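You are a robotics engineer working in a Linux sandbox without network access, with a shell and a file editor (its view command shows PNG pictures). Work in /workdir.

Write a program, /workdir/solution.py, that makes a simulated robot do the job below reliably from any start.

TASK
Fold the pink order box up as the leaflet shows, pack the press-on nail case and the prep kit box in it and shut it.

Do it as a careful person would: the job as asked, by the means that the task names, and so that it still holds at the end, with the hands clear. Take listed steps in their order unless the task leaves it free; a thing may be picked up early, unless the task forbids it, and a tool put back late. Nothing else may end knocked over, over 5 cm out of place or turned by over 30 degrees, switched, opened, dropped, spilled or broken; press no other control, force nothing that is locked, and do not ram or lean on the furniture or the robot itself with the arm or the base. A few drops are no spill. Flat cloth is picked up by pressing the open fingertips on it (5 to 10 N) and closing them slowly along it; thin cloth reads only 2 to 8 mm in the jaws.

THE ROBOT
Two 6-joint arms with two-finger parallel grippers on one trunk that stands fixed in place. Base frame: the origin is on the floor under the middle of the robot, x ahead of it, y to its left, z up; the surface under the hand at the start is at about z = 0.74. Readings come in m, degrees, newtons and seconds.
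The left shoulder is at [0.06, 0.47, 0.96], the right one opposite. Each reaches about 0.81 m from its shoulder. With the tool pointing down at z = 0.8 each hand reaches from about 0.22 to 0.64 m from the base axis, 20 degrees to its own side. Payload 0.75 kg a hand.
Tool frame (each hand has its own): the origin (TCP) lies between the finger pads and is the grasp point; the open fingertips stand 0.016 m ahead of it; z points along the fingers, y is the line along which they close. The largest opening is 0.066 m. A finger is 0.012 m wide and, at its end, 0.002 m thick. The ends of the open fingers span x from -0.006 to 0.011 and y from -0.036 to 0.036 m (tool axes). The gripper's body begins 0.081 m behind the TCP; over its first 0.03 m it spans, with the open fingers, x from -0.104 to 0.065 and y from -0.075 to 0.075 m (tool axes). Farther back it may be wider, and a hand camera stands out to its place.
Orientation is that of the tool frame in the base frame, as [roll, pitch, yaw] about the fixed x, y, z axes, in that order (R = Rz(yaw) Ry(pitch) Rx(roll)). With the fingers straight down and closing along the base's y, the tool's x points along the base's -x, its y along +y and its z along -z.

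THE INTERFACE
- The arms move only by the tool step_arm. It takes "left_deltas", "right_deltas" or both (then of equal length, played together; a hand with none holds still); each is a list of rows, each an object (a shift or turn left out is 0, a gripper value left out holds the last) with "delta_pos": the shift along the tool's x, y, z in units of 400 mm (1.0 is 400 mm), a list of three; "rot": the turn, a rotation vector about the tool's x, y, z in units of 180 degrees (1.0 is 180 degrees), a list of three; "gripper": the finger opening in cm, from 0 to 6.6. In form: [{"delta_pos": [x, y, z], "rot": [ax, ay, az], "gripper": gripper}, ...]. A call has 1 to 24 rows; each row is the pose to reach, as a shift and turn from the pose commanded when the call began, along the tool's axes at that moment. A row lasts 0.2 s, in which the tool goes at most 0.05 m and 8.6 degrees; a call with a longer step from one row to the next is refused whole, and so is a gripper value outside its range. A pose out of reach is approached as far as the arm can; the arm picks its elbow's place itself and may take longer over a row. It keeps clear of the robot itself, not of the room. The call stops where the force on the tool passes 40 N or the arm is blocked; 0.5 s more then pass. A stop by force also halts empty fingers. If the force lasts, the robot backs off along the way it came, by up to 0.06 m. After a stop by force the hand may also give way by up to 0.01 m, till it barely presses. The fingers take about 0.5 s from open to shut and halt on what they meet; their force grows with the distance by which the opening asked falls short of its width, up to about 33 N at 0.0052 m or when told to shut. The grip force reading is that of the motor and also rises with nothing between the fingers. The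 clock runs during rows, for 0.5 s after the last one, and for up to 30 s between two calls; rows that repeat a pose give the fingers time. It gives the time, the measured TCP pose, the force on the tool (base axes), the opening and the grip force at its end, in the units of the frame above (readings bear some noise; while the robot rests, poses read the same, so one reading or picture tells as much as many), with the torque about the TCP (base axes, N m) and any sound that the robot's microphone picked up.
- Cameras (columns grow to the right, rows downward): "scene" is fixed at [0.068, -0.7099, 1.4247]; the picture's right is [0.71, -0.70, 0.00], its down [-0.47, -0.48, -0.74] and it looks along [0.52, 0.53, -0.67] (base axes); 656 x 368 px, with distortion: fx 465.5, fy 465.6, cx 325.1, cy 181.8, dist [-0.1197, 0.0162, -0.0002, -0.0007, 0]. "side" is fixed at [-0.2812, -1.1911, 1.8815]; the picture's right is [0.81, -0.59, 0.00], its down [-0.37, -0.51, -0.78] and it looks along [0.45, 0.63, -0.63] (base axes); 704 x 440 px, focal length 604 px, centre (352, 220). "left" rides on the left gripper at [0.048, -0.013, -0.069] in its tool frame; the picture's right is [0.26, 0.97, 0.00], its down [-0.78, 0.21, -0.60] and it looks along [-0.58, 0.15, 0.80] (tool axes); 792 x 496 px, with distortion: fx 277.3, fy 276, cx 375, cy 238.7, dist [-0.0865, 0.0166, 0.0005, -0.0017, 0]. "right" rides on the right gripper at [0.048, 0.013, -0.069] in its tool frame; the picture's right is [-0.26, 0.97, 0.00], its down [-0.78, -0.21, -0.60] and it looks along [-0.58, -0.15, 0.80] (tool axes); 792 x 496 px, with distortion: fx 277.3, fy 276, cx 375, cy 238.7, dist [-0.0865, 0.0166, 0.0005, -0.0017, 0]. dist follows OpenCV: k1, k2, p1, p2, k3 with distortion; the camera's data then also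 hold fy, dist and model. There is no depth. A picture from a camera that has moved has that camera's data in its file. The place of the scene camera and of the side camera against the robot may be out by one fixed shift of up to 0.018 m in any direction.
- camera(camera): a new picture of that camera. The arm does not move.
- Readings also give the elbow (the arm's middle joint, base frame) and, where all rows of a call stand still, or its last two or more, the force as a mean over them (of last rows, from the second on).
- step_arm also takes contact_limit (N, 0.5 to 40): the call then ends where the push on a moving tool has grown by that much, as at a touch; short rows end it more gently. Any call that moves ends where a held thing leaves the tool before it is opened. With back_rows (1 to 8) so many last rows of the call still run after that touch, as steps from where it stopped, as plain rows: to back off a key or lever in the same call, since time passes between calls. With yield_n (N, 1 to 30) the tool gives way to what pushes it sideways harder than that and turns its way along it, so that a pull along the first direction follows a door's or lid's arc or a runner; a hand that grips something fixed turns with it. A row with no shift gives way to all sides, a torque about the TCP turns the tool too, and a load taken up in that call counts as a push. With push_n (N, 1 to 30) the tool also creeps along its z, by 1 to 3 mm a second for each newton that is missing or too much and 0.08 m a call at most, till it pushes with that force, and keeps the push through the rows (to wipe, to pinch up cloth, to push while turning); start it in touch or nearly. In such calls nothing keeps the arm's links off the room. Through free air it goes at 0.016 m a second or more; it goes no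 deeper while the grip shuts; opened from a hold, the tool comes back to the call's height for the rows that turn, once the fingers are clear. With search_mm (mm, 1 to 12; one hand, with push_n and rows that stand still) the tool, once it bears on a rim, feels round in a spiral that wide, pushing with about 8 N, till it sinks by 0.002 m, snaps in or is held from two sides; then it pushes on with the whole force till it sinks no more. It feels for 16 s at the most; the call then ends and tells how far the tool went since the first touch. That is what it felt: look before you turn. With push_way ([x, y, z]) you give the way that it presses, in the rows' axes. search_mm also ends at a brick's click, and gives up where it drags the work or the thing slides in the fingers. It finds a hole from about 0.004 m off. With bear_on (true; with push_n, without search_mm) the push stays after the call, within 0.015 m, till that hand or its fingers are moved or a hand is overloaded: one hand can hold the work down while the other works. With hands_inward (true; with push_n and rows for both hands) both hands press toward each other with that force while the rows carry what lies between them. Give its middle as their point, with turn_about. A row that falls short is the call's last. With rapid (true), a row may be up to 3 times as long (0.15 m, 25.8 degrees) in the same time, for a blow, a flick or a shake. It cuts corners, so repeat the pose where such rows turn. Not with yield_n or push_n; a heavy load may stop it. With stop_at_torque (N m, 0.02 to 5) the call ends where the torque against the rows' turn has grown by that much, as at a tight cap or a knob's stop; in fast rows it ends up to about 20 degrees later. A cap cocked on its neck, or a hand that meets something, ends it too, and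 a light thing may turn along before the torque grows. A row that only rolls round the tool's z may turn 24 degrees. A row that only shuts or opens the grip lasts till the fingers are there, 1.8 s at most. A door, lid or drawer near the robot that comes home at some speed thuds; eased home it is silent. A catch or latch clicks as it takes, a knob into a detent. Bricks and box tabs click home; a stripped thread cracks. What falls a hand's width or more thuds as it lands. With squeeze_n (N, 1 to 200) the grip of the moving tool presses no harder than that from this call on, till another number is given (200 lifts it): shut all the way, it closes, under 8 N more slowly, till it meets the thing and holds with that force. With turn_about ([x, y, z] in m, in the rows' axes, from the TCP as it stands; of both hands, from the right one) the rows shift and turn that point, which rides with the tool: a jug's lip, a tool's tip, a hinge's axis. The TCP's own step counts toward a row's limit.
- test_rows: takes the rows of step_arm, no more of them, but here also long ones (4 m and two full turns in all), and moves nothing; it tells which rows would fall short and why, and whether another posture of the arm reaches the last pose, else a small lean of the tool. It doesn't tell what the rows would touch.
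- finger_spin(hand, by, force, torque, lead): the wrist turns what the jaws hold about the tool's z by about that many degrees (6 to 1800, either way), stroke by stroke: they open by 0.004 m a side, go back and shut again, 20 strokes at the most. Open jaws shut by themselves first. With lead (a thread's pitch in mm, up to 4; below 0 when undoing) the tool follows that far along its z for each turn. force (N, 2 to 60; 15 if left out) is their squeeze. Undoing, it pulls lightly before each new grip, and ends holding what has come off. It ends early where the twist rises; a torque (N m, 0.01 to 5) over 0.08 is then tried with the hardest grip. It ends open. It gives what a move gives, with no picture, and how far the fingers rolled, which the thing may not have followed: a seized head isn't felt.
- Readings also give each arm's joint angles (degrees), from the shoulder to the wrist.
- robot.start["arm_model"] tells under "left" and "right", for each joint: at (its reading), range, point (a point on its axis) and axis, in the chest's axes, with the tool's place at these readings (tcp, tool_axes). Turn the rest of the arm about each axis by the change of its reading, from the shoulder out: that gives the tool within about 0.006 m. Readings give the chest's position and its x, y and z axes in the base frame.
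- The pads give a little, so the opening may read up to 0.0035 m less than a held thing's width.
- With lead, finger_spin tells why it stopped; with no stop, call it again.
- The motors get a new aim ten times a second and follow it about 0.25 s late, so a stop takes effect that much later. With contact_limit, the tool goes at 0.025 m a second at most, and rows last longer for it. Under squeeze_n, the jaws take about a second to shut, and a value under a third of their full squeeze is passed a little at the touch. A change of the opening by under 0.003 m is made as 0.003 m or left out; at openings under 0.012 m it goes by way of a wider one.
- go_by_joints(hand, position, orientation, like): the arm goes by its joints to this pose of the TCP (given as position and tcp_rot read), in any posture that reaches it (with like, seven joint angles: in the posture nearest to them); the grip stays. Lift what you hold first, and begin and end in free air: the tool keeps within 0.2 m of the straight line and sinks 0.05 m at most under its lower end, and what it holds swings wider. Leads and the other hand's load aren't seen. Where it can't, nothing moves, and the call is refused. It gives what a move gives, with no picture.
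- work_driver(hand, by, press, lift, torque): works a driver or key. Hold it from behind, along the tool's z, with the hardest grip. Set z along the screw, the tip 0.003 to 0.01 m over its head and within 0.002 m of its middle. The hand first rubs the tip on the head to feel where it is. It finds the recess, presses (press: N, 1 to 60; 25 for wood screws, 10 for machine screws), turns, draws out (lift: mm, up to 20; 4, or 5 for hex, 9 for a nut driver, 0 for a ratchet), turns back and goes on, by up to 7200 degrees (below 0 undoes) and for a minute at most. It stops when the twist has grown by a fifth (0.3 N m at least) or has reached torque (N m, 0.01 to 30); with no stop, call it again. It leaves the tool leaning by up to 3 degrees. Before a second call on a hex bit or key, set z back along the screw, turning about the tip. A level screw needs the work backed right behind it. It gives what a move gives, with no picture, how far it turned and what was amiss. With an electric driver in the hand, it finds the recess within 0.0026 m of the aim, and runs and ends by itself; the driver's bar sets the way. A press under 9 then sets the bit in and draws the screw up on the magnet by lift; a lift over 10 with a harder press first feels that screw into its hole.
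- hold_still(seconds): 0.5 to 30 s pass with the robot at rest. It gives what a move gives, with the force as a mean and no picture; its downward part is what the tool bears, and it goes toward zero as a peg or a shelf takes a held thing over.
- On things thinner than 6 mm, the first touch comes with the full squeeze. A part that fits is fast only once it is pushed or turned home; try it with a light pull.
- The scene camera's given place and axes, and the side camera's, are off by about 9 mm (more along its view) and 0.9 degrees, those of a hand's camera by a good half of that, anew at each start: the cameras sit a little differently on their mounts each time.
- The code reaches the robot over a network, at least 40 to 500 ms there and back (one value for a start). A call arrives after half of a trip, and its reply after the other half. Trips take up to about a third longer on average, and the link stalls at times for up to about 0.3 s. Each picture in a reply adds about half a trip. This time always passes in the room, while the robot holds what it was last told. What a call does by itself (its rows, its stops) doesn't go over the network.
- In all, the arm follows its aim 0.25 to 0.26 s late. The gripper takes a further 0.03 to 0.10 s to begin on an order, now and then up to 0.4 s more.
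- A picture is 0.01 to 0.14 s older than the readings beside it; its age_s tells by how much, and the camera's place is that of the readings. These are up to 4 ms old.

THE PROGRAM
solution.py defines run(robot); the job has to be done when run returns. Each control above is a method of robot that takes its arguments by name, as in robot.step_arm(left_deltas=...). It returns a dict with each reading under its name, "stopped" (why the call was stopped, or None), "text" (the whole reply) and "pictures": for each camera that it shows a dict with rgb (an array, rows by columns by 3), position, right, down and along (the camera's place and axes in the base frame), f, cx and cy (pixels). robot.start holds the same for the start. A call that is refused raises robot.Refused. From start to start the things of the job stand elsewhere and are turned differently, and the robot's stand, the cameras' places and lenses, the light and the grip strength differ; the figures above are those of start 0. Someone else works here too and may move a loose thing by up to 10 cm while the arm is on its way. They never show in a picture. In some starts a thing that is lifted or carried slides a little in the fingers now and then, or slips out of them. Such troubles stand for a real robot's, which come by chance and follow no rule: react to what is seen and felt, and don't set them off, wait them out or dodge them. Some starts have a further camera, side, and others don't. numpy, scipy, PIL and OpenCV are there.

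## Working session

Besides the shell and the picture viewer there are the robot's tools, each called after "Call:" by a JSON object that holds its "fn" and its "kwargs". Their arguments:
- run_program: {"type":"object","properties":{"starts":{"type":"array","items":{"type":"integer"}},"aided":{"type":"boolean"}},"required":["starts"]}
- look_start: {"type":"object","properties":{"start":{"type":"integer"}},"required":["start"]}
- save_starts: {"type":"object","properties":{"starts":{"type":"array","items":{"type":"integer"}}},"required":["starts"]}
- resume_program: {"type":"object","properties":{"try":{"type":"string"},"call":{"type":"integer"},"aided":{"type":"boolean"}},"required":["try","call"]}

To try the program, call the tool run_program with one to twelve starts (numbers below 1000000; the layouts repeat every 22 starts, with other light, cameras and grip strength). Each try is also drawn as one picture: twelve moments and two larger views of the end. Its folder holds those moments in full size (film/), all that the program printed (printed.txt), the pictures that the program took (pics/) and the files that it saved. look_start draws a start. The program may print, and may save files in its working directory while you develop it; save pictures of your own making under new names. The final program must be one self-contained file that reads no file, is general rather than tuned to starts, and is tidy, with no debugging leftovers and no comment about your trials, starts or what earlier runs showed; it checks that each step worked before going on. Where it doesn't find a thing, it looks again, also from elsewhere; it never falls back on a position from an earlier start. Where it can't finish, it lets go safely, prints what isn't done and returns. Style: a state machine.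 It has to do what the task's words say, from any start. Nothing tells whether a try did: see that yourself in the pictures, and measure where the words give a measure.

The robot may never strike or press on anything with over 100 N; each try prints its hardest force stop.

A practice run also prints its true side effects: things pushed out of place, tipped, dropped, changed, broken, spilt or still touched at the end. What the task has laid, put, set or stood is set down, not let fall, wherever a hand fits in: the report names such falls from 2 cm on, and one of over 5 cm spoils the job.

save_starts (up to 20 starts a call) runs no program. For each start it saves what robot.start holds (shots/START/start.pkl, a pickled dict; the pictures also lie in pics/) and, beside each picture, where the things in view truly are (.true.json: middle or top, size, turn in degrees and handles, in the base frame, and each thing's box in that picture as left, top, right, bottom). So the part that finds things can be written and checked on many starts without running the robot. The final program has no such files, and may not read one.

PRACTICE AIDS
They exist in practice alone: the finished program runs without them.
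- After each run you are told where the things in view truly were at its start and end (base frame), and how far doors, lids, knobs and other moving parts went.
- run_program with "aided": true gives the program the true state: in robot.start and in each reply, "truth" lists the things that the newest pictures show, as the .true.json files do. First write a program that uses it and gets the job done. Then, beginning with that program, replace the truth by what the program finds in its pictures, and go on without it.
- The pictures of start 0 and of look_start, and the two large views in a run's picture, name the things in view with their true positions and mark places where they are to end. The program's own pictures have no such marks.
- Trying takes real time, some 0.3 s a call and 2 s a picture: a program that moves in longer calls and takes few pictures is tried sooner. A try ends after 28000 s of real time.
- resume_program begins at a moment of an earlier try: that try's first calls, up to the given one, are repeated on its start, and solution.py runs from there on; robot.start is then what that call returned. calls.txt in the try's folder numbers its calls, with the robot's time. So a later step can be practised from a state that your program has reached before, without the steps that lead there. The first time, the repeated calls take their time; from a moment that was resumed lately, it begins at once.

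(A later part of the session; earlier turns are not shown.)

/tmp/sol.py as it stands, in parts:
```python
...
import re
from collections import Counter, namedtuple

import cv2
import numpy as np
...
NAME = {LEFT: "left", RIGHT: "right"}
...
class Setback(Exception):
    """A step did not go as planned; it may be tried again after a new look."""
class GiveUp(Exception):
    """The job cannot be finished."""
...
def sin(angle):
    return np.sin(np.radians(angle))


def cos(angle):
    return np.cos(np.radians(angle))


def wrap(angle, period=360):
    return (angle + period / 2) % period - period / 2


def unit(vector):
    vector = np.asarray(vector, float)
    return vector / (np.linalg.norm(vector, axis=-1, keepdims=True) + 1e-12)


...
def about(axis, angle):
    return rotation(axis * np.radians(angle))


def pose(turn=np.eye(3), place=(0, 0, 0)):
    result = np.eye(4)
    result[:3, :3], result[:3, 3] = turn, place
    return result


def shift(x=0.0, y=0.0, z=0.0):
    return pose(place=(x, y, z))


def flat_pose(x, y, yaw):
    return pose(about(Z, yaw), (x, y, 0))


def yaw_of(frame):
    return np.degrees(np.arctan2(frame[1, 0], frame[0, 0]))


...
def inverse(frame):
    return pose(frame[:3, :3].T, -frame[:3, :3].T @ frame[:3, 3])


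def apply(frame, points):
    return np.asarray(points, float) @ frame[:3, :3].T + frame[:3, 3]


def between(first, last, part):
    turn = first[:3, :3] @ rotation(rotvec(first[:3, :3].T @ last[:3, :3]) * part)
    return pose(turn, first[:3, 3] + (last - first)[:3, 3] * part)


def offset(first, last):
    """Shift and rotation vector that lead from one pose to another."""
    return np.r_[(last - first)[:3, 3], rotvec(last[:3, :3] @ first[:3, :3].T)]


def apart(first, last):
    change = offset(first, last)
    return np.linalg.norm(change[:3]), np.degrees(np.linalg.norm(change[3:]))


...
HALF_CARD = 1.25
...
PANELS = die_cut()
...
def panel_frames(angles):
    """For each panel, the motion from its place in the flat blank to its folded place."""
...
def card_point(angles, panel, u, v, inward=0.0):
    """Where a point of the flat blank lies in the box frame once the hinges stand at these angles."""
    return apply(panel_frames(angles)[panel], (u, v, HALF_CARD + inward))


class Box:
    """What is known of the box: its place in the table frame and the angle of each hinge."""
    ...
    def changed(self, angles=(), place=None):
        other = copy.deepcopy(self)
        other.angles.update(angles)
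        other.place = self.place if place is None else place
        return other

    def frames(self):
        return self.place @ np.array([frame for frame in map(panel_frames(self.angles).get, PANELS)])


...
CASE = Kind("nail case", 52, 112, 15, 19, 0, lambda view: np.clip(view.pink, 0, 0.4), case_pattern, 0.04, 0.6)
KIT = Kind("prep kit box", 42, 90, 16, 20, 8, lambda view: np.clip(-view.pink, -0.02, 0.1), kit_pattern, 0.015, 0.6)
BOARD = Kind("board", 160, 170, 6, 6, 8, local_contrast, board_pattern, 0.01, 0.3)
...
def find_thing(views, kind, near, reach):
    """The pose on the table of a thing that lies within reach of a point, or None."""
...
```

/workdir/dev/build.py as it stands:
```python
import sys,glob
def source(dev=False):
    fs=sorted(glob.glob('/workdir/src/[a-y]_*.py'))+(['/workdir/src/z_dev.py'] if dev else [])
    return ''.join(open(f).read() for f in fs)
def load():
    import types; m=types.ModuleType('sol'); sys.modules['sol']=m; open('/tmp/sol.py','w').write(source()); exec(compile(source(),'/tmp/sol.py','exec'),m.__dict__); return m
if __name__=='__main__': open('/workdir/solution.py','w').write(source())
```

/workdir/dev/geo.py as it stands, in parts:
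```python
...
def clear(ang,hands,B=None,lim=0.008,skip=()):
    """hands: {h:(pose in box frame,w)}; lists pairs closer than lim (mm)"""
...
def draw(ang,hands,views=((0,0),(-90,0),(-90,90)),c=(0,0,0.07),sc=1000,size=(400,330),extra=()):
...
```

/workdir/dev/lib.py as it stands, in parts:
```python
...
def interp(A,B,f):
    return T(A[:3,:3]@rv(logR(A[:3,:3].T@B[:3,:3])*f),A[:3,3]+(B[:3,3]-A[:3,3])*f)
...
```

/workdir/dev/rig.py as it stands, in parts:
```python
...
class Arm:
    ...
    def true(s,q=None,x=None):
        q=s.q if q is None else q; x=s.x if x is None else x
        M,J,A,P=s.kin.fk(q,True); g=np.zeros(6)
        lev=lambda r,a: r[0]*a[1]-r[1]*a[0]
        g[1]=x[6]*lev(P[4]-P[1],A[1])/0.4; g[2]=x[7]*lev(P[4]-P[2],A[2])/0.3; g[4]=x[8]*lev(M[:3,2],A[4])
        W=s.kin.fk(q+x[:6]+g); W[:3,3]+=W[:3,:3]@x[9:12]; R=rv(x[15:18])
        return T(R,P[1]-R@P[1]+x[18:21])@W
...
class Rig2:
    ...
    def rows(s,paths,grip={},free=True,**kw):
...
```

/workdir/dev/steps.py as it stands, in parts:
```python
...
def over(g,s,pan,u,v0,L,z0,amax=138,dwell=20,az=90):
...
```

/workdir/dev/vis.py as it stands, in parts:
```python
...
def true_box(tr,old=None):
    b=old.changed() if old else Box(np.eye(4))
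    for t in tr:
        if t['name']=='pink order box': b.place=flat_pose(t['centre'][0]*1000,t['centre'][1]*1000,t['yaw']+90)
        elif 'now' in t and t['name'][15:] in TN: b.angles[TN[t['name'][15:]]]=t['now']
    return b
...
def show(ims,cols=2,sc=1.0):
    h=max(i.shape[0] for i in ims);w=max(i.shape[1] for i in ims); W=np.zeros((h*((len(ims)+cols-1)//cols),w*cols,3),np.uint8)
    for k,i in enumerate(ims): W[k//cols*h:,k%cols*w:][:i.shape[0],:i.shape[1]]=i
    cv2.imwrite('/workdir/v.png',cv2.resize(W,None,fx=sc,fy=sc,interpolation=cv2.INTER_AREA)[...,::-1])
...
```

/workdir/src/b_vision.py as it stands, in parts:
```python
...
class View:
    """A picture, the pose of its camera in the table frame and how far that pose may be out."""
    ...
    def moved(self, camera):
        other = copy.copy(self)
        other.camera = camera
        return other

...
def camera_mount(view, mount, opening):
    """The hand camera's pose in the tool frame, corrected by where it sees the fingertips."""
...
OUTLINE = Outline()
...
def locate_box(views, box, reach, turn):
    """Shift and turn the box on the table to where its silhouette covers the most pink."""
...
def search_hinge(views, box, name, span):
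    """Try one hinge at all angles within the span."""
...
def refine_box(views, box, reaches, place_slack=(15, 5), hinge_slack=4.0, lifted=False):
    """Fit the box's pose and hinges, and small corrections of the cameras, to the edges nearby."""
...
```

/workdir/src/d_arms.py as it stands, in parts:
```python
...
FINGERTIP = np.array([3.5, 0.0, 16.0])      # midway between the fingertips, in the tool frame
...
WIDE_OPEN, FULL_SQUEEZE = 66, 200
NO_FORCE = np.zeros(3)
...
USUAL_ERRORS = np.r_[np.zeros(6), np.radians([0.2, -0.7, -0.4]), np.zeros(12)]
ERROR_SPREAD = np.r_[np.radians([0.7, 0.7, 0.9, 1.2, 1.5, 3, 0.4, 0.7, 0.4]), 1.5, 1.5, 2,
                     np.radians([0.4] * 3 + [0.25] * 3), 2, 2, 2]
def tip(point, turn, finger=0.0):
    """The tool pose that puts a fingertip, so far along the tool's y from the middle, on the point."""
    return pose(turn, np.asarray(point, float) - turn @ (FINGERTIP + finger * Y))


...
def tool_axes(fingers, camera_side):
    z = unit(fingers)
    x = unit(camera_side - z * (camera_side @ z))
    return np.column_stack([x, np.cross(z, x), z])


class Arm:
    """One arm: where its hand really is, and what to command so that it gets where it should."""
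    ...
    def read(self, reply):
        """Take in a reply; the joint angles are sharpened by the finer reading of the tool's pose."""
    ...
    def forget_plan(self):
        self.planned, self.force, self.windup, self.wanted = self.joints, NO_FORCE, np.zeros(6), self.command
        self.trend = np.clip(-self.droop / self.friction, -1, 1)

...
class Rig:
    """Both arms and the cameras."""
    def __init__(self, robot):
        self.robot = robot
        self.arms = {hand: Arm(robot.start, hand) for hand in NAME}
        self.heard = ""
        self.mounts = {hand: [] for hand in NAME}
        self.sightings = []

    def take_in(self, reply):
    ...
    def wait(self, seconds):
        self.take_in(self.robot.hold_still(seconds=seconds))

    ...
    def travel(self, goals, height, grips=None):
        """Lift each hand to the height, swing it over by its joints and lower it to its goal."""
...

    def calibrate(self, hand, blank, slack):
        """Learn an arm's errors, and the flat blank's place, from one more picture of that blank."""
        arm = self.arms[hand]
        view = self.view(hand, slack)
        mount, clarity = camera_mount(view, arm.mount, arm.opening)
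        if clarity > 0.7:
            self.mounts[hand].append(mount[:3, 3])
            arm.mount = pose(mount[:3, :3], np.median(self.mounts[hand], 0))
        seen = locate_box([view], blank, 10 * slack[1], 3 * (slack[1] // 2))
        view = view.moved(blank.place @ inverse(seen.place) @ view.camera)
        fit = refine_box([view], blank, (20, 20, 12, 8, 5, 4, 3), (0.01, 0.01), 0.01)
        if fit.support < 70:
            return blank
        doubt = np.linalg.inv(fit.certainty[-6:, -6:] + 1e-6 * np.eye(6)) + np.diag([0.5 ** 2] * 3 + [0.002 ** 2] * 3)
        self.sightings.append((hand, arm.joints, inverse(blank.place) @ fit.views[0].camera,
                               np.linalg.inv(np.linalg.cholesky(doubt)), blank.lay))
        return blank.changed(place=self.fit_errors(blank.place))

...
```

```bash
cd /workdir; python3 - <<'E'
p='/workdir/src/d_arms.py'; s=open(p).read()
i=s.index("    def calibrate(self, hand, blank, slack):")
s=s[:i].rstrip()+'''


class Calibration:
    """Learns the arms' errors from hand camera pictures of the flat blank."""

    def __init__(self, rig):
        self.rig = rig
        self.mounts = {hand: [] for hand in NAME}
        self.sightings = []
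        self.lay = 0            # counts the places where the blank has lain

    def count(self, hand):
        return sum(sighting[0] == hand for sighting in self.sightings)

    def sight(self, hand, blank):
        """Take one more picture into account, and return the blank where it now seems to lie."""
        arm, known = self.rig.arms[hand], self.count(hand) >= 2
        view = self.rig.view(hand, (10, 3))
        mount, clarity = camera_mount(view, arm.mount, arm.opening)
        if clarity > 0.7:
            self.mounts[hand].append(mount[:3, 3])
            arm.mount = pose(mount[:3, :3], np.median(self.mounts[hand], 0))
        view = view.moved(arm.camera(arm.joints))
        fits = [refine_box([view.moved(blank.place @ inverse(guess.place) @ view.camera)], blank,
                           (24, 20, 12, 8, 5, 4, 3), (0.01, 0.01), 0.01)
                for guess in (blank, locate_box([view], blank, 120, 15))]
        fit = max(fits, key=lambda fit: fit.support)
        if fit.support < 70:
            return blank
        camera = inverse(blank.place) @ fit.views[0].camera
        if apart(view.camera @ inverse(camera), blank.place)[0] > (20 if known else 70):
            self.lay += 1
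        doubt = np.linalg.inv(fit.certainty[-6:, -6:] + 1e-6 * np.eye(6)) + np.diag([0.5 ** 2] * 3 + [0.002 ** 2] * 3)
        self.sightings.append((hand, arm.joints, camera, np.linalg.inv(np.linalg.cholesky(doubt)), self.lay))
        return blank.changed(place=self.adjust()[self.lay])

    def adjust(self):
        """Fit the errors of both arms, and the places where the blank has lain, to all sightings."""
        arms, lays = self.rig.arms, {}
        for hand, joints, camera, _, lay in self.sightings:
            guess = arms[hand].camera(joints) @ inverse(camera)
            lays[lay] = *guess[:2, 3], yaw_of(guess)

        def unpack(values):
            errors = dict(zip(arms, USUAL_ERRORS + values[:42].reshape(2, 21) * ERROR_SPREAD))
            return errors, {lay: flat_pose(*row) for lay, row in zip(lays, values[42:].reshape(-1, 3))}

        def misses(values):
            errors, places = unpack(values)
            return np.concatenate([values[:42]] + [
                weights @ offset(places[lay] @ camera, arms[hand].camera(joints, errors[hand]))
                for hand, joints, camera, weights, lay in self.sightings])

        start = [(arm.errors - USUAL_ERRORS) / ERROR_SPREAD for arm in arms.values()] + list(lays.values())
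        errors, places = unpack(least_squares(misses, np.concatenate(start), method="lm", max_nfev=200).x)
        for hand, arm in arms.items():
            arm.errors = errors[hand]
        return places
'''
s=s.replace('''        self.heard = ""
        self.mounts = {hand: [] for hand in NAME}
        self.sightings = []
''','''        self.heard = ""
''')
open(p,'w').write(s)
p='/workdir/src/a_model.py'; s=open(p).read()
s=s.replace('''        return self.place @ np.array([frame for frame in map(panel_frames(self.angles).get, PANELS)])
''','''        return self.place @ np.array(list(panel_frames(self.angles).values()))

    def point(self, panel, u, v):
        return card_point(self.angles, panel, u, v)
''')
s=s.replace("from collections import Counter, namedtuple\n","from collections import Counter, namedtuple\nfrom enum import Enum\n")
open(p,'w').write(s)
p='/workdir/src/b_vision.py'; s=open(p).read()
s+='''

def height_of(box):
    return max(apply(frame, polygon)[:, 2].max() for frame, polygon in zip(box.frames(), OUTLINE.polygons))


def recognise_box(views, box, spans):
    """The box as the pictures show it, or None. The spans give the range of each hinge that may have turned far."""
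    def fit_from(guess):
        guess = guess.changed(place=refine_box(views, guess, (20, 12, 8), hinge_slack=1.0).box.place)
        for name, span in spans.items():
            guess = search_hinge(views, guess, name, span)
        return refine_box(views, guess, (8, 5, 4, 3))

    fits = [fit_from(box), fit_from(locate_box(views, box, 120, 15))]
    best = max(fits, key=lambda fit: fit.support)
    return best.box if best.support > 80 else None
'''
open(p,'w').write(s)
E
cat > src/e_job.py <<'E'


# ---------------------------------------------------------------- the job

class State(Enum):
    SURVEY = "find the blank"
    CLEAR_TABLE = "slide the board aside"
    FETCH_BLANK = "slide the blank between the arms"
    SIDES = "fold the sides up"
    EARS = "fold the ears in"
    FRONT_WALL = "fold the front wall up"
    INNER_WALL = "fold the inner wall down and lock it"
    BACK_WALL = "fold the back wall up and crease the flap"
    WINGS = "fold the lid's wings in"
    PACK = "pack the nail case and the prep kit box"
    SHUT = "shut the lid"
    TIDY = "slide the board back"
    DONE = "done"


# Where the box is worked on: the lid points ahead when both hands work at its sides, and to
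# the right when one works at its front and one at its back.
AHEAD, ACROSS, SHUTTING = flat_pose(318, 0, 0), flat_pose(335, -20, -90), flat_pose(315, -112, -90)
BOARD_ASIDE = 290
SEARCH_POINTS = [(370, 150), (340, 300), (440, 20), (290, 20), (470, 230), (270, 170)]
SLOTS = {CASE: (-19, 16), KIT: (31, -6)}        # place along u in the box, and the hand's tilt there
MOST_VISITS = 12


def front_angles(wall, over):
    return {"front wall": wall, "wall top": over / 2, "inner wall": over / 2}


def back_angles(wall, lid=0, flap=0):
    return {"back wall": wall, "lid": lid, "flap": flap}


def pressing(tool, force):
    return tool, -force * Z


class Job:
    """The state machine. Each state checks what the last look showed, acts, looks again and names the next state."""

    def __init__(self, robot):
        self.rig = Rig(robot)
        self.calibration = Calibration(self.rig)
        self.state = State.SURVEY
        self.visits = Counter()
        self.box = Box(flat_pose(380, -100, 0))
        self.spans = {}         # hinges that were worked on since the last look, and where they may stand
        self.places = {}        # where the board and the loose things were last seen
        self.board_home = None
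        self.packed = set()
        self.load = None
        self.overbend = {"side": 148, "ear": 147, "wing": 156}

    def run(self):
        try:
            while self.state is not State.DONE:
                self.step()
            print("The box is folded, packed and shut.")
        except GiveUp as reason:
            self.back_off()
            states = list(State)
            print(f"Stopped: {reason}. Not done:", "; ".join(s.value for s in states[states.index(self.state):-1]))

    def step(self):
        self.visits[self.state] += 1
        if self.visits[self.state] > MOST_VISITS:
            raise GiveUp("too many tries")
        try:
            if self.spans:
                self.look()
            self.state = getattr(self, self.state.name.lower())()
        except Setback as reason:
            print(f"Setback while trying to {self.state.value}: {reason}")
            self.back_off()

    # ------------------------------------------------------------ moving, in the box frame

    def lean(self, hand, tilt, spin=90):
        return lean(hand, tilt, spin, -90 * round(yaw_of(self.box.place) / 90))

    def on_table(self, waypoint):
        tool, force = waypoint if isinstance(waypoint, tuple) else (waypoint, NO_FORCE)
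        return self.box.place @ tool, self.box.place[:3, :3] @ force

    def move(self, hand, path, grip=None, other=None, **style):
        """Move a hand along a path and, if one is given, the other hand along its own."""
        paths = {hand: path, -hand: other} if other else {hand: path}
        self.rig.move({key: list(map(self.on_table, own)) for key, own in paths.items()},
                      {hand: grip}, **style)

    def clear_height(self):
        return max(height_of(self.box) + 40, 75)

    def reach(self, hand, goal, grip=None):
        self.rig.travel({hand: self.box.place @ goal}, self.clear_height(), {hand: grip})

    def goal(self, hand):
        return inverse(self.box.place) @ self.rig.arms[hand].goal()

    def fingertip(self, hand, finger=0.0):
        return apply(inverse(self.box.place) @ self.rig.arms[hand].hand(), FINGERTIP + finger * Y)

    def pinch(self, hand, squeeze, widths):
        self.move(hand, [self.goal(hand)], grip=0, rest=5, squeeze=squeeze)
        if not widths[0] <= self.rig.arms[hand].opening <= widths[1]:
            raise Setback(f"the {NAME[hand]} hand holds {self.rig.arms[hand].opening:.1f} mm")

    def let_go(self, hand, opening, distance=60):
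        here = self.goal(hand)
        self.move(hand, [here], grip=opening, rest=3)
        self.move(hand, [here @ shift(z=-distance)], rest=0)

    def hold_down(self, hand, u, v, tilt=20, spin=150, force=13):
        """Press the shut fingers on the card so that it stays while the other hand works."""
        touch = tip((u, v, 3.5 + 4.8 * sin(tilt)), self.lean(hand, tilt, spin))
        self.reach(hand, shift(z=18) @ touch, grip=0)
        self.move(hand, [touch, pressing(touch, force)], pace=8)

    def retire(self, *hands):
        """Take the hands to where they are out of the way and their cameras see the box."""
        x, y, _ = self.box.place[:3, 3] + 35 * self.box.place[0, 0] * X
        height = max(170, self.clear_height() + 10) + 25 * (self.visits[self.state] > 5)
        goals = {hand: tip((x, y + 150 * hand, height), lean(hand, 45, 165)) for hand in hands}
        goals = {hand: goal for hand, goal in goals.items() if apart(goal, self.rig.arms[hand].goal())[0] > 25}
        if goals:
            self.rig.travel(goals, self.clear_height(), dict.fromkeys(goals, WIDE_OPEN))

    def back_off(self):
        """Set down what is carried, loosen both grips and draw the hands back."""
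        for hand, arm in self.rig.arms.items():
            try:
                arm.forget_plan()
                if hand == LEFT and self.load:
                    self.set_down()
                if apply(arm.hand(), FINGERTIP)[2] < self.clear_height():
                    self.let_go(hand, min(arm.opening + 12, WIDE_OPEN))
            except Setback as reason:
                print(f"Setback while backing off: {reason}")
        self.load = None

    # ------------------------------------------------------------ looking

    def expect(self, angles, low=None, high=None):
        """Note where hinges that are about to be worked should come to rest."""
        for name, angle in angles.items():
            before = self.box.angles[name]
            self.spans[name] = (min(before, angle) - 10 if low is None else low,
                                max(before, angle) + 15 if high is None else high)
        self.box = self.box.changed(angles)

    def look(self):
        self.retire(LEFT, RIGHT)
        seen = recognise_box([self.rig.view(hand) for hand in NAME], self.box, self.spans)
        if seen is None:
            raise Setback("the box cannot be made out")
        self.box, self.spans = seen, {}

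    def spot(self, kind, distance):
        """Look at a thing from above with the left hand's camera; search for it if it is not where it was."""
        arm = self.rig.arms[LEFT]
        near, elsewhere = self.places.get(kind), iter(SEARCH_POINTS)
        for _ in range(len(SEARCH_POINTS) + 3):
            searching = near is None
            near = flat_pose(*next(elsewhere, SEARCH_POINTS[0]), 0) if searching else near
            turn = about(Z, wrap(yaw_of(near), 90 if kind is BOARD else 180) / 2) @ lean(LEFT, 0, 0)
            eye = arm.mount[:3, 3]
            sight = eye + unit(FINGERTIP + 14 * X - eye) * (330 if searching else distance)
            self.rig.travel({LEFT: pose(turn, near[:3, 3] + kind.top * Z - turn @ sight)},
                            self.clear_height(), {LEFT: WIDE_OPEN})
            seen = find_thing([self.rig.view(LEFT)], kind, near[:3, 3], 150)
            if seen is not None and not searching and apart(seen, near)[0] < 20:
                self.places[kind] = seen
                return seen
            near = seen
        raise Setback(f"the {kind.name} is not to be seen")

    def sight_blank(self, viewpoints):
        """Look at the flat blank with both hands from these (u, v, z, tilt, spin), mirrored for the right hand."""
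        for u, v, z, tilt, spin in viewpoints:
            goals = {hand: self.box.place @ tip((u, v * hand, z), lean(hand, tilt, spin)) for hand in NAME}
            self.rig.travel(goals, 75, dict.fromkeys(NAME, WIDE_OPEN))
            for hand in NAME:
                self.box = self.calibration.sight(hand, self.box)

    # ------------------------------------------------------------ making room

    def survey(self):
        if self.visits[self.state] == 1:
            pictures = self.rig.robot.start["pictures"]
        else:
            pictures = {name: self.rig.robot.camera(camera=name)["pictures"][name]
                        for name in ("scene", "left", "right")}
        views = [View(picture) for picture in pictures.values()]
        self.box = locate_box(views, self.box, 260, 30)
        for kind in SLOTS:
            self.places[kind] = find_thing(views, kind, np.array(SEARCH_POINTS[0]), 220)
        self.sight_blank([(-30, 190, 170, 45, 165), (-40, 190, 150, 35, 90)])
        if min(map(self.calibration.count, NAME)) < 2:
            raise Setback("the blank is not seen by both hands")
        seen = [place[:2, 3] for place in self.places.values() if place is not None]
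        self.places[BOARD] = flat_pose(*np.mean(seen, 0), 0) if seen else None
        return State.CLEAR_TABLE

    def slide(self, hand, point, turn, motion):
        """Press the shut fingers on a flat thing and take it through this motion in the table frame."""
        start = tip(point, turn)
        end = motion @ start
        self.rig.travel({hand: shift(z=25) @ start}, self.clear_height(), {hand: 0})
        self.rig.move({hand: [start, pressing(start, 9)]}, pace=8)
        self.rig.move({hand: [(start, 3 * unit((end - start)[:3, 3]) - 9 * Z),
                              (end, 3 * unit((end - start)[:3, 3]) - 9 * Z), pressing(end, 9)]}, pace=12)
        self.rig.move({hand: [end, shift(z=30) @ end]}, pace=15, rest=0)

    def slide_board(self, board, goal, ahead):
        motion = shift(*(goal - board[:2, 3]))
        self.slide(LEFT, board[:3, 3] + ahead * Y + 7 * Z, lean(LEFT, 0, 0), motion)
        return motion

    def clear_table(self):
        board = self.spot(BOARD, 320)
        if self.board_home is None:
            self.board_home = board[:2, 3]
        if board[1, 3] > BOARD_ASIDE - 15:
            return State.FETCH_BLANK
        motion = self.slide_board(board, (board[0, 3], BOARD_ASIDE), 66)
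        self.places = {kind: place if place is None else motion @ place for kind, place in self.places.items()}
        return State.CLEAR_TABLE

    def fetch_blank(self):
        x, y, yaw = *(self.box.place - AHEAD)[:2, 3], yaw_of(self.box.place)
        if abs(x) > 8 or abs(y) > 25 or abs(yaw) > 7:
            point = apply(self.box.place, (33, 0, 5)) - 25 * unit([x, y, 0])
            self.slide(RIGHT, point, lean(RIGHT, 15, 150), AHEAD @ inverse(self.box.place))
            self.box = self.box.changed(place=AHEAD)
            self.calibration.lay += 1
            self.sight_blank([(35, 150, 170, 45, 165)])
            return State.FETCH_BLANK
        self.sight_blank([(20, 95, 150, 10, 90), (-20, 80, 55, 40, 90), (0, 125, 55, 30, 10), (60, 140, 32, 40, 90)])
        return State.SIDES

    # ------------------------------------------------------------ folding

    def bite(self, hand, edge, inward):
        """Slide the trailing fingertip along the table against a cut edge; return where it bears."""
        def at(depth, z):
            return tip(edge + depth * inward + z * Z, self.lean(hand, 10), 15 * hand)

        self.reach(hand, at(-12, 16), grip=30)
        self.move(hand, [at(-9, 8), at(-8, -2)], pace=4)
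        floor = max(self.fingertip(hand, 15 * hand)[2], 1)
        self.move(hand, [at(9, floor - 1.5)], pace=4)
        depth = (self.fingertip(hand, 15 * hand) - edge) @ inward
        if depth > 6:
            raise Setback("the fingertip missed the card's edge")
        return edge + depth * inward + floor * Z

    def lift_edge(self, hand, name, edge, angles_at, end, push):
        """Lift a flat panel's edge by the friction of a fingertip, until its crease keeps it off the table."""
        inward = -unit([*edge, 0])
        bearing = self.bite(hand, np.array([*edge, 0]), inward)

        def at(angle, push):
            angles = angles_at(angle)
            point = bearing + card_point(angles, name, *edge) - card_point({}, name, *edge)
            slope = sum(angles.values()) - (min(22, 2 * angle + 8) if len(angles) > 1 else 0)
            return tip(point, self.lean(hand, 10), 15 * hand), push * (inward * cos(slope) - Z * sin(slope))

        self.move(hand, [at(angle, push) for angle in np.linspace(0, end, 9)], pace=3)
        astray = (self.fingertip(hand, 15 * hand) - apply(at(end, 0)[0], FINGERTIP + 15 * hand * Y)) @ inward
        self.move(hand, [at(end, 0), shift(*-18 * inward) @ at(end, 0)[0]], pace=6, rest=0)
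        if astray > 0.6 * push:
            raise Setback("the edge slipped off the fingertip")
        return bearing[2]

    def arc(self, hand, hinge, radius, angle, opening, tilt=45):
        """The trailing fingertip on a circle about a hinge that runs along u at the table's level."""
        point = (hinge[0], hand * (hinge[1] + radius * cos(angle)), 1.8 + radius * sin(angle))
        return tip(point, self.lean(hand, tilt), hand * opening / 2)

    def bend_over(self, hand, hinge, radius, opening, end, dwell):
        """Push a raised panel far past upright, so that it stands upright once it has sprung back."""
        def at(angle, radius=radius):
            return self.arc(hand, hinge, radius, angle, opening, np.interp(angle, (60, 150), (36, 45)))

        self.move(hand, [at(angle) for angle in np.linspace(65, end, 9)])
        self.rig.wait(dwell)
        self.move(hand, [at(angle) for angle in np.linspace(end, 62, 7)] + [at(52, 95)], rest=0)

    def learn_overbend(self, kind, name, wanted):
        """From where a crease has come to rest, correct how far such creases are to be bent."""
        if self.box.angles[name] > wanted - 25:
            self.overbend[kind] = np.clip(self.overbend[kind] + (wanted - self.box.angles[name]) / 0.6, 130, 164)

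    def sides(self):
        hand = next((hand for hand in (RIGHT, LEFT) if self.box.angles[NAME[hand] + " side"] < 86), None)
        if hand is None:
            self.turn_by_side()
            return State.EARS
        name, hinge = NAME[hand] + " side", (0, 85.5)
        angle = self.box.angles[name]
        self.retire(hand)
        self.hold_down(-hand, 0, -14 * hand, tilt=18)
        self.expect({name: 88}, low=-2)
        self.expect({NAME[hand] + ear: -22 for ear in (" front ear", " back ear")})
        if angle > 45:
            self.reach(hand, self.arc(hand, hinge, 46.5, angle - 25, 30, 36), grip=30)
        else:
            floor = 1.8
            if angle < 9:
                floor = self.lift_edge(hand, name, (0, 144 * hand), lambda angle: {name: angle}, 32, 15)
            else:
                self.reach(hand, self.arc(hand, hinge, 75, 15, 30, 28), grip=30)
            under = [(70, 12, 28), (66, 1, 32), (58, 1, 32), (51, 2, 32)] + [(47, a, 32) for a in (12, 25, 37, 50)]
            self.move(hand, [shift(z=floor - 1.8) @ self.arc(hand, hinge, radius, a, 30, tilt)
                             for radius, a, tilt in under], pace=6, rest=0)
        self.bend_over(hand, hinge, 46.5, 30, self.overbend["side"], 20)
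        self.look()
        self.learn_overbend("side", name, 88.5)
        return State.SIDES

    def carry(self, hand, places):
        """Slide the pinched box through these places."""
        grip = self.goal(hand)
        path = [between(first, last, part) @ shift(z=3) @ grip
                for first, last in zip([self.box.place] + places, places) for part in np.linspace(0, 1, 13)[1:]]
        self.spans.setdefault("lid", (self.box.angles["lid"],) * 2)
        try:
            self.rig.move({hand: path + [places[-1] @ grip]}, carrying=True)
        finally:
            carried = self.rig.arms[hand].goal() @ inverse(grip)
            self.box = self.box.changed(place=flat_pose(*carried[:2, 3], yaw_of(carried)))

    def turn_by_side(self):
        """Turn the box so that its front lies at the left hand; the way keeps its ears off the robot's stand."""
        while apart(self.box.place, ACROSS)[1] > 12:
            upward = panel_frames(self.box.angles)["right side"][:3, :3] @ -Y
            grip = tip(self.box.point("right side", 0, -120.5), tool_axes(-upward, -X))
            self.retire(LEFT)
            self.reach(RIGHT, grip, grip=25)
            self.pinch(RIGHT, 15, (0.8, 6))
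            self.carry(RIGHT, [flat_pose(352, -10, -35)] * (yaw_of(self.box.place) > -30) + [ACROSS])
            self.let_go(RIGHT, 25)
            self.look()

    def ears(self):
        ears = [(hand, side, NAME[side] + (" front ear" if hand == LEFT else " back ear"))
                for hand in (LEFT, RIGHT) for side in NAME]
        ears = [ear for ear in ears if self.box.angles[ear[2]] < 68]
        if not ears:
            return State.FRONT_WALL
        hand = ears[0][0]
        self.retire(hand)
        self.hold_down(-hand, 155 * hand, 0)
        for _, side, name in [ear for ear in ears if ear[0] == hand]:
            self.fold_ear(hand, side, name)
        self.look()
        self.learn_overbend("ear", ears[0][2], 83)
        return State.EARS

    def fold_ear(self, hand, side, name):
        """Pinch an ear from above and swing it in; the hand stands so that its wrist has room for the swing."""
        def at(angle):
            frame = panel_frames({**self.box.angles, name: angle})[name]
            turn = panel_frames({**self.box.angles, name: max(angle, 0)})[name][:3, :3]
            outward, upward = turn @ X * -hand, turn @ Y * side
            return tip(apply(frame, (-107.3 * hand, 118.5 * side, HALF_CARD)),
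                       tool_axes(outward * sin(8) - upward * cos(8), outward * side))

        start, end = self.box.angles[name], self.overbend["ear"]
        self.reach(hand, at(start), grip=30)
        self.expect({name: 83}, low=-35)
        self.pinch(hand, 12, (0.8, 7))
        self.move(hand, [at(angle) for angle in np.linspace(start, end, 16)[1:]])
        self.rig.wait(5)
        self.move(hand, [at(angle) for angle in np.linspace(end, 85, 6)], rest=0)
        self.let_go(hand, 25)

    def at_front(self, u, z, tilt=0, opening=0):
        """The left hand's outer fingertip, or with no opening the middle of its jaws, before the front wall."""
        return tip((u, 0, z), self.lean(LEFT, tilt), opening / 2)

    def front_wall(self):
        """Bend the front wall up and its top and inner wall over, far enough for the jaws to take all three."""
        def under(wall, over, tilt):
            u, _, z = card_point(front_angles(wall, over), "inner wall", -172.3, 0, -HALF_CARD)
            return self.at_front(u, z, tilt, 30)

        angles = self.box.angles
        if angles["front wall"] > 28 and angles["wall top"] + angles["inner wall"] > 25:
            return State.INNER_WALL
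        u, _, z = self.box.point("inner wall", -186, 0)
        self.retire(LEFT)
        self.hold_down(RIGHT, 33, 0, tilt=15, spin=135, force=14)
        self.expect(front_angles(40, 42), low=-2)
        floor = 1.8
        if z < 10:
            floor = self.lift_edge(LEFT, "inner wall", (-186, 0), lambda a: front_angles(a, min(1.6 * a, 20)), 27, 6)
        else:
            self.reach(LEFT, self.at_front(-200, 30, 25, 30), grip=30)
        entry = [(-200, 30, 25), (-197, floor + 1, 32), (-186, floor + 1, 32), (-179, floor + 2, 32)]
        self.move(LEFT, [self.at_front(*place, 30) for place in entry]
                  + [under(8, 5, 32), under(15, 8, 32), under(30, 12, 32)], pace=6, rest=0)
        self.move(LEFT, [under(45, 14, 35), under(60, 16, 38), under(75, 19, 42)]
                  + [under(90, over, 45) for over in (22, 35, 50, 65, 80, 92, 100)], pace=12)
        self.rig.wait(3)
        self.move(LEFT, [under(*angles, 45) for angles in ((90, 80), (80, 60), (60, 50), (45, 45), (35, 35))]
                  + [self.at_front(-150, 80, 45, 30)], rest=0)
        self.look()
        return State.FRONT_WALL

    def inner_wall(self):
        """Gather the front wall between the jaws, shut them on it and press its tabs into the floor."""
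        angles = self.box.angles
        if angles["front wall"] > 82 and angles["wall top"] + angles["inner wall"] > 168:
            return State.BACK_WALL
        self.retire(LEFT)
        self.hold_down(RIGHT, 105, 0, force=14)
        self.reach(LEFT, self.at_front(-175, 27, 55, 66), grip=66)
        self.expect(front_angles(90, 180), low=5, high=105)
        self.expect({NAME[side] + " front ear": 90 for side in NAME})
        gathering = [(66, (-110, 30, 55), (-85, 36, 55), (-70, 38, 55)), (60, (-70, 38, 40)), (53, (-70, 38, 25)),
                     (47, (-70, 38, 12), (-70, 34, 0)), (40, (-70, 20, 0), (-70, 6, 0)),
                     (28, (-69.5, 6, 0)), (20, (-69, 6, 0)), (9, (-68, 6, 0))]
        for opening, *places in gathering:
            self.move(LEFT, [self.at_front(*place, opening) for place in places],
                      grip=opening * (opening > 12), pace=8, rest=2, squeeze=FULL_SQUEEZE)
        self.rig.wait(2)
        self.move(LEFT, [self.goal(LEFT), self.at_front(-63.3, 20)], grip=25, pace=8, rest=2)
        self.pinch(LEFT, FULL_SQUEEZE, (5, 13))
        self.move(LEFT, [pressing(self.at_front(-63.3, 19), 15), pressing(self.at_front(-63.3, 13), 20)], pace=2)
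        self.move(LEFT, [self.at_front(-63.3, 19)])
        self.let_go(LEFT, 30)
        self.look()
        return State.INNER_WALL

    def grip_front(self, z):
        self.retire(RIGHT)
        self.reach(LEFT, self.at_front(-63.3, z), grip=35)
        self.pinch(LEFT, FULL_SQUEEZE, (5, 13))
        return self.goal(LEFT)

    def turn_by_front(self, place):
        if apart(self.box.place, place)[0] > 30 or apart(self.box.place, place)[1] > 10:
            self.grip_front(28)
            self.carry(LEFT, [place])
            self.let_go(LEFT, 30)
            self.look()
            return True
        return False

    def back_wall(self):
        """Take the flap between the fingers, and by it raise the back wall and then bend the flap."""
        def at(wall, lid, flap, depth=24):
            point = card_point(back_angles(wall, lid, flap), "flap", 294.5 - depth, 0)
            return tip(point, self.lean(RIGHT, min(90 - wall - lid - flap, 65)))

        wall, lid, flap = map(self.box.angles.get, back_angles(0))
        if flap > 42 and self.box.point("lid", 200, 0)[2] > 14:
            return State.WINGS
        if self.turn_by_front(ACROSS):
            return State.BACK_WALL
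        lift = 50 * (self.box.point("flap", 270, 0)[2] < 45)     # with the box lifted, a finger fits under the flap
        grip = self.grip_front(22)
        self.move(LEFT, [shift(z=lift) @ grip], carrying=True)
        self.reach(RIGHT, shift(z=0.9 * lift) @ at(wall, lid, flap, -30), grip=60)
        self.move(RIGHT, [shift(z=0.9 * lift) @ at(wall, lid, flap)])
        if lift:
            wall, lid, flap = max(wall, 14), 0, max(flap, 11)
            self.move(RIGHT, [shift(z=15) @ self.goal(RIGHT), at(wall, lid, flap)], other=[grip])
        self.move(LEFT, [pressing(grip, 8)], rest=0)
        self.expect(back_angles(15, 0, 55), low=-5, high=75)
        self.pinch(RIGHT, 12, (0.8, 7))
        self.move(RIGHT, [at(angle, 3, flap * (angle < 20)) for angle in np.linspace(wall, 98, 14)[1:]])
        self.rig.wait(2)
        self.move(RIGHT, [at(angle, 3, 0) for angle in np.linspace(98, 22, 10)]
                  + [at(max(2, 22 - angle / 2.5), 0, angle) for angle in np.linspace(0, 100, 13)[1:]])
        self.rig.wait(1)
        self.move(RIGHT, [at(wall, 0, flap) for wall, flap in np.linspace((2, 100), (16, 56), 6)], rest=0)
        self.let_go(RIGHT, 50, 50)
        self.let_go(LEFT, 30)
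        self.look()
        return State.BACK_WALL

    def wings(self):
        """Put a finger under a wing while the lid stands off the table, hold the lid down and bend the wing over."""
        def on_lid(wall, above=0):
            point = card_point(back_angles(wall), "lid", 170, -20 * hand, 4 + above)
            return tip(point, about(Z, -20 * hand) @ self.lean(-hand, 25, 150))

        if self.turn_by_front(AHEAD):
            return State.WINGS
        hand = next((hand for hand in NAME if self.box.angles[NAME[hand] + " wing"] < 89), None)
        if hand is None:
            return State.PACK
        name, hinge = NAME[hand] + " wing", (200, 81.5)
        angle, height = self.box.angles[name], self.box.point("lid", 200, 0)[2]
        wall = np.degrees(np.arcsin(height / 135))
        beside = self.arc(hand, hinge, 40, 18, 60)
        entry = shift(z=np.clip(height - 32, -8, 40)) @ beside
        self.retire(hand)
        self.reach(-hand, on_lid(wall, 15), grip=0)
        flatten = [on_lid(angle) for angle in np.linspace(wall, 0, 5)] + [pressing(on_lid(0), 13)]
        self.expect({name: 92}, low=-5)
        if angle < 40:
            self.reach(hand, shift(y=50 * hand) @ entry, grip=60)
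            self.move(hand, [entry])
            self.move(-hand, flatten, other=[beside], pace=8)
            self.move(hand, [self.arc(hand, hinge, 39, 30, 60), self.arc(hand, hinge, 38, 45, 60)], pace=6, rest=0)
            self.move(hand, [self.arc(hand, hinge, 38, 55, 34)], grip=34, rest=0)
        else:
            self.move(-hand, flatten, pace=8)
            self.reach(hand, self.arc(hand, hinge, 38, angle - 30, 34, 36), grip=34)
        self.bend_over(hand, hinge, 38, 34, self.overbend["wing"], 15)
        self.move(hand, [self.arc(hand, hinge, 170, 62, 34)], rest=0)
        self.move(-hand, [on_lid(angle) for angle in np.linspace(0, wall + 3, 5)], pace=12, rest=0)
        self.look()
        self.learn_overbend("wing", name, 93)
        return State.WINGS

    # ------------------------------------------------------------ packing

    def pack(self):
        kind = next((kind for kind in SLOTS if kind not in self.packed), None)
        if kind is None:
            return State.SHUT
        self.retire(RIGHT)
        place = self.spot(kind, 200)
        u, v, _ = apply(inverse(self.box.place), place[:3, 3])
        inside = abs(u) < 60 and abs(v) < 80
        if inside and abs(u - SLOTS[kind][0]) < 10 + 3 * self.visits[self.state]:
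            self.packed.add(kind)
            return State.PACK
        on_board = np.abs(place - self.places[BOARD])[:2, 3].max() < 85
        self.pick(kind, place, 6 if on_board else 2.5 * inside, -0.8 * u * inside)
        self.put_in(kind)
        return State.PACK

    def pick(self, kind, place, ground, tilt):
        turn = about(Z, wrap(yaw_of(place) + 45, 180) - 45) @ about(Y, tilt) @ lean(LEFT, 0, 0)
        grasp = tip(place[:3, 3] + Z * (ground + 5 + kind.width / 2 * sin(abs(tilt))), turn)
        self.rig.travel({LEFT: grasp @ shift(z=-35)}, self.clear_height(), {LEFT: min(kind.width + 18, WIDE_OPEN)})
        self.rig.move({LEFT: [grasp]}, pace=12, rest=2)
        if (self.rig.arms[LEFT].hand() - grasp)[2, 3] > 6:
            raise Setback(f"a finger stands on the {kind.name}")
        self.pinch(LEFT, 7, (kind.width - 5, kind.width + 4))
        self.load = kind

    def put_in(self, kind):
        u, tilt = SLOTS[kind]
        rest = tip((u, 0, 8.5 + kind.width / 2 * sin(abs(tilt))), about(Y, tilt) @ lean(LEFT, 0, 0))
        above = shift(tilt, 0, 72) @ rest
        here = self.goal(LEFT)
        self.places[kind] = self.box.place @ shift(u)
        self.move(LEFT, [shift(z=(above - here)[2, 3]) @ here, above], rest=0, carrying=True)
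        self.move(LEFT, [between(rest, above, 0.4), rest], pace=12, carrying=True)
        self.move(LEFT, [rest], grip=kind.width + 5, rest=3)
        self.load = None
        self.move(LEFT, [between(rest, above, 0.45), shift(z=15) @ above], pace=15, rest=0)

    def set_down(self):
        """Lower what the left hand carries until it rests on something."""
        arm = self.rig.arms[LEFT]
        while arm.opening > 30 and apply(arm.goal(), FINGERTIP)[2] > 9 and (arm.hand() - arm.goal())[2, 3] < 5:
            self.rig.move({LEFT: [shift(z=-5) @ arm.goal()]})

    # ------------------------------------------------------------ shutting

    def shut(self):
        angles = self.box.angles
        if angles["back wall"] + angles["lid"] > 170:
            return State.TIDY
        if self.turn_by_front(SHUTTING):
            return State.SHUT
        self.raise_lid()
        self.tuck_flap()
        self.look()
        return State.SHUT

    def straddle(self, lid, gap=1.0):
        """The right hand's leading fingertip on the lid, and its trailing one behind the back wall."""
        point = card_point(back_angles(89.5, lid), "lid", 178.7, 0, -HALF_CARD)
        tilt = min(62, np.degrees(np.arccos((68 + gap - point[0]) / 63.1)))
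        return tip(point, self.lean(RIGHT, tilt), 31.6)

    def raise_lid(self):
        """Raise the back wall, and bend the lid most of the way over while the left hand stops the box."""
        def behind(wall, u, tilt=58, off=4.0, finger=0.0):
            return tip(card_point(back_angles(wall), "lid", u, 0, -off), self.lean(RIGHT, tilt), finger)

        wall = self.box.angles["back wall"] + self.box.angles["lid"] / 2
        grip = self.grip_front(30)
        self.move(LEFT, [pressing(grip, 8)], rest=0)
        self.reach(RIGHT, behind(max(wall - 3, 9), 280, 55), grip=0)
        self.expect(back_angles(88, 89, 88), low=0, high=100)
        self.move(RIGHT, [behind(max(wall - 3, 9), 246, 55)]
                  + [behind(angle, np.interp(angle, (wall, 45), (236, 227))) for angle in np.linspace(wall, 95, 12)])
        self.rig.wait(2)
        self.move(RIGHT, [behind(89.5, u, 62, HALF_CARD, -1) for u in (224, 178.7)], pace=10)
        for opening in (20, 42, 64):
            self.move(RIGHT, [behind(89.5, 178.7, 62, HALF_CARD, opening / 2 - 0.4)], grip=opening)
        self.move(RIGHT, [self.straddle(lid) for lid in (4, 9, 14, 19)], pace=6)
        self.move(LEFT, [self.at_front(-68, 30, 0, 24)], grip=24, rest=2)
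        self.move(LEFT, [self.at_front(-68, z, tilt, 24) for z, tilt in ((36, 15), (46, 40), (49, 62))])
        self.move(RIGHT, [self.straddle(lid) for lid in np.linspace(25, 58, 6)], pace=8)

    def tuck_flap(self):
        """Push the flap in behind the front wall as the lid comes down, and press the lid home."""
        def on_flap(lid, flap, off=0):
            return tip(card_point(back_angles(89.5, lid, flap), "flap", 275.9, 0, -3 - off), self.lean(LEFT, 55))

        self.move(LEFT, [self.at_front(-105, 55, 60, 24), self.at_front(-125, 75, 55)], rest=0)
        self.move(LEFT, [self.at_front(-112, 110, 55), on_flap(57, 52, 14), on_flap(57, 52, 2)], grip=0)
        for lid, flap in ((58, 68), (59, 80), (60, 92), (62, 102), (65, 106), (72, 104)):
            self.move(RIGHT, [self.straddle(lid)], other=[on_flap(lid, flap)], pace=6)
        self.move(RIGHT, [self.straddle(73)], other=[on_flap(73, 90, 6)], pace=6)
        self.move(LEFT, [self.at_front(-90, 85, 55), self.at_front(-190, 110, 35)], rest=0)
        home = self.straddle(90, 3)
        self.move(RIGHT, [self.straddle(lid, 3) for lid in (80, 86)] + [home, pressing(home, 10)], pace=4)
        self.rig.wait(3)
        self.move(RIGHT, [home, shift(4, 0, 10) @ home, shift(30, 0, 70) @ home], pace=15, rest=0)

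    def tidy(self):
        """Slide the board back to where it lay, or as near to that as the box allows."""
        self.retire(RIGHT)
        goal = np.maximum(self.board_home, (0, self.box.place[1, 3] + 67 + 97))
        board = self.spot(BOARD, 320)
        if np.linalg.norm(board[:2, 3] - goal) < 15:
            self.look()
            return State.DONE if self.box.angles["back wall"] + self.box.angles["lid"] > 170 else State.SHUT
        self.places[BOARD] = self.slide_board(board, goal, 25 * np.sign(goal[1] - board[1, 3])) @ board
        return State.TIDY


def run(robot):
    Job(robot).run()
E
cat > dev/dry2.py <<'E'
"""dry run: perfect tracking, clearances. usage: dry2.py start [state ...]"""
from vis import *
import sol,geo,traceback,builtins
S=int(sys.argv[1]); st=pickle.load(open(f'/workdir/shots/{S}/start.pkl','rb'))
T={t['name']:t for c in st['pictures'] for t in json.load(open(f'/workdir/shots/{S}/pics/000_{c}.true.json'))['things']}
tb=true_box(T.values()); c0=np.array(T['press-on nail case']['centre'])*1000
TP={CASE:flat_pose(*c0[:2],3),KIT:flat_pose(c0[0]+74,c0[1],-5),BOARD:flat_pose(c0[0]+38,c0[1],0)}
GN={'front wall':'front','wall top':'top','inner wall':'inner','back wall':'back','lid':'lid','flap':'flap'}
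for s in('left','right'):
    for k,n in(('side','side'),('front ear','fear'),('back ear','bear'),('wing','wing')): GN[f'{s} {k}']=n+s[0].upper()
class R: start=st
job=Job(R); worst={}; clock=Counter(); last={'box':tb}; snaps=[]
M_=lambda M:pose(M[:3,:3],M[:3,3]/1000)
aim0=Arm.aim; buf=[]
def aim(a,g,f): r=aim0(a,g,f); buf.append((a.name,a.planned.copy())); return r
Arm.aim=aim
def send(rig,rows,grips,options,carrying):
    fs=[f for f in traceback.extract_stack() if f.filename=='/tmp/sol.py' and f.name not in('run','step','move')]; tag=job.state.name+':'+'/'.join(f.name+str(f.lineno) for f in fs[:3])
    clock[job.state.name]+=0.2*len(rows)+0.9*((len(rows)+23)//24); A={a.name:a for a in rig.arms.values()}
    for h,w in grips.items():
        if w is not None: rig.arms[h].opening=w
    free=any(f.name=='travel' for f in fs); box=job.box if (not job.spans or fs[0].name=='look' or any(f.name=='look' for f in fs)) else last['box']
    ang={GN[k]:v for k,v in box.angles.items()}; n=len(rows[0])
    for i,(nm,q) in enumerate(buf):
        A[nm].joints=q
        if i%(2*n)==n-1 or i==len(buf)-1:
            hs={k:(M_(inverse(job.box.place)@a.hand()),round(a.opening/4)*4/1000) for k,a in A.items()}; B=M_(job.box.place); B[2,3]+=.74
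            for k,v in geo.clear(ang,hs,B,lim=0.006,skip=() if free else tuple(GN.values())).items():
                if k[0][1]=='f' and k[1] in('table','base'): continue
                d=worst.setdefault(tag,{}); d[k]=min(d.get(k,99),v)
    snaps.append((tag,ang,hs)); buf.clear()
    for h,c in rows[-1].items(): rig.arms[h].command=c
Rig.send=send; Rig.wait=lambda r,s:clock.update({job.state.name:s}); Rig.view=lambda r,h,slack=0:clock.update({job.state.name:0.6})
sol.locate_box=lambda *a:tb
def rec(v,b,s): last['box']=b; return b
sol.recognise_box=rec
def find(v,k,near,reach): return job.places[k] if job.places.get(k) is not None else TP[k]
sol.find_thing=find
def sight(c,h,b): c.sightings.append((h,)); last['box']=b; return b
Calibration.sight=sight
Job.pinch=lambda j,h,s,w:setattr(j.rig.arms[h],'opening',np.mean(w))
Job.bite0=Job.bite
def bite(j,h,e,n):
    try: j.bite0(h,e,n)
    except Setback as x:
        if 'missed' not in str(x): raise
    return e+2*Z
Job.bite=bite
def off(j): traceback.print_exc(limit=-5); raise SystemExit
Job.back_off=off
try: job.run()
finally:
    for t,d in worst.items(): print(t,' '.join(f'{a}:{b}={v:.0f}' for (a,b),v in sorted(d.items(),key=lambda k:k[1])[:5]))
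    print({k:round(v) for k,v in clock.items()},round(sum(clock.values())))
    if len(sys.argv)>2: geo.show([geo.draw(a,h) for t,a,h in snaps if any(t.endswith(x) for x in sys.argv[2:])][:4])
E
cd dev; time python3 dry2.py 0
```

```text
{'SURVEY': 14, 'CLEAR_TABLE': 24, 'FETCH_BLANK': 54, 'SIDES': 143} 236Traceback (most recent call last):
  File "/workdir/dev/dry2.py", line 51, in <module>
    try: job.run()
         ~~~~~~~^^
  File "/tmp/sol.py", line 936, in run
    self.step()
    ~~~~~~~~~^^
  File "/tmp/sol.py", line 950, in step
    self.state = getattr(self, self.state.name.lower())()
                 ~~~~~~~~~~~~~~~~~~~~~~~~~~~~~~~~~~~~~~^^
  File "/tmp/sol.py", line 1176, in sides
    self.turn_by_side()
    ~~~~~~~~~~~~~~~~~^^
  File "/tmp/sol.py", line 1220, in turn_by_side
    self.carry(RIGHT, [flat_pose(352, -10, -35)] * (yaw_of(self.box.place) > -30) + [ACROSS])
                      ~~~~~~~~~~~~~~~~~~~~~~~~~~~^~~~~~~~~~~~~~~~~~~~~~~~~~~~~~~~
TypeError: can't multiply sequence by non-int of type 'numpy.bool'

real	0m33.912s
user	0m32.453s
sys	0m0.181s
```

```bash
cd /workdir; python3 - <<'E'
p='/workdir/src/e_job.py'; s=open(p).read()
s=s.replace("self.carry(RIGHT, [flat_pose(352, -10, -35)] * (yaw_of(self.box.place) > -30) + [ACROSS])","self.carry(RIGHT, [TURNING, ACROSS] if yaw_of(self.box.place) > -30 else [ACROSS])")
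s=s.replace("BOARD_ASIDE = 290\n","TURNING = flat_pose(352, -10, -35)\nBOARD_ASIDE = 290\n")
open(p,'w').write(s)
p='/workdir/dev/dry2.py'; s=open(p).read()
s=s.replace("if i%(2*n)==n-1 or i==len(buf)-1:","if (i%(2*n)==n-1 or i==len(buf)-1) and (not ONLY or job.state.name in ONLY):").replace("class R:","import os; ONLY=os.environ.get('ONLY','').split()\nclass R:")
open(p,'w').write(s)
E
cd dev; time python3 dry2.py 0 2>&1 | tail -50
```

```text
Traceback (most recent call last):
  File "/tmp/sol.py", line 1381, in wings
    self.reach(-hand, on_lid(wall, 15), grip=0)
    ~~~~~~~~~~^^^^^^^^^^^^^^^^^^^^^^^^^^^^^^^^^
  File "/tmp/sol.py", line 975, in reach
    self.rig.travel({hand: self.box.place @ goal}, self.clear_height(), {hand: grip})
    ~~~~~~~~~~~~~~~^^^^^^^^^^^^^^^^^^^^^^^^^^^^^^^^^^^^^^^^^^^^^^^^^^^^^^^^^^^^^^^^^^
  File "/tmp/sol.py", line 810, in travel
    last = arm.posture(raised(goal))
  File "/tmp/sol.py", line 687, in posture
    return self.allowed(wrap(joints, 2 * np.pi), miss)
           ~~~~~~~~~~~~^^^^^^^^^^^^^^^^^^^^^^^^^^^^^^^
  File "/tmp/sol.py", line 680, in allowed
    raise Setback(f"the {self.name} arm cannot reach its place")
sol.Setback: the right arm cannot reach its place
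Setback while trying to fold the lid's wings in: the right arm cannot reach its place
EARS:ears1235/fold_ear1250/reach975 lf+:slab=-4 rf-:slab=-4 rf-:lid=1 lf+:inner=1 rf+:lid=1
EARS:ears1235/fold_ear1253 lrail:slab=2 rrail:slab=2
FRONT_WALL:front_wall1288/look1032/retire1006 rf-:bearR=1
INNER_WALL:inner_wall1298/reach975/travel815 rf-:back=1 rf+:back=1
WINGS:wings1370/turn_by_front1325/carry1208 lrail:slab=5
WINGS:wings1370/turn_by_front1326/let_go990 lrail:slab=5
{'SURVEY': 14, 'CLEAR_TABLE': 24, 'FETCH_BLANK': 54, 'SIDES': 159, 'EARS': 151, 'FRONT_WALL': 56, 'INNER_WALL': 51, 'BACK_WALL': 58, 'WINGS': 24} 591
real	1m25.513s
user	1m23.996s
sys	0m0.190s
```

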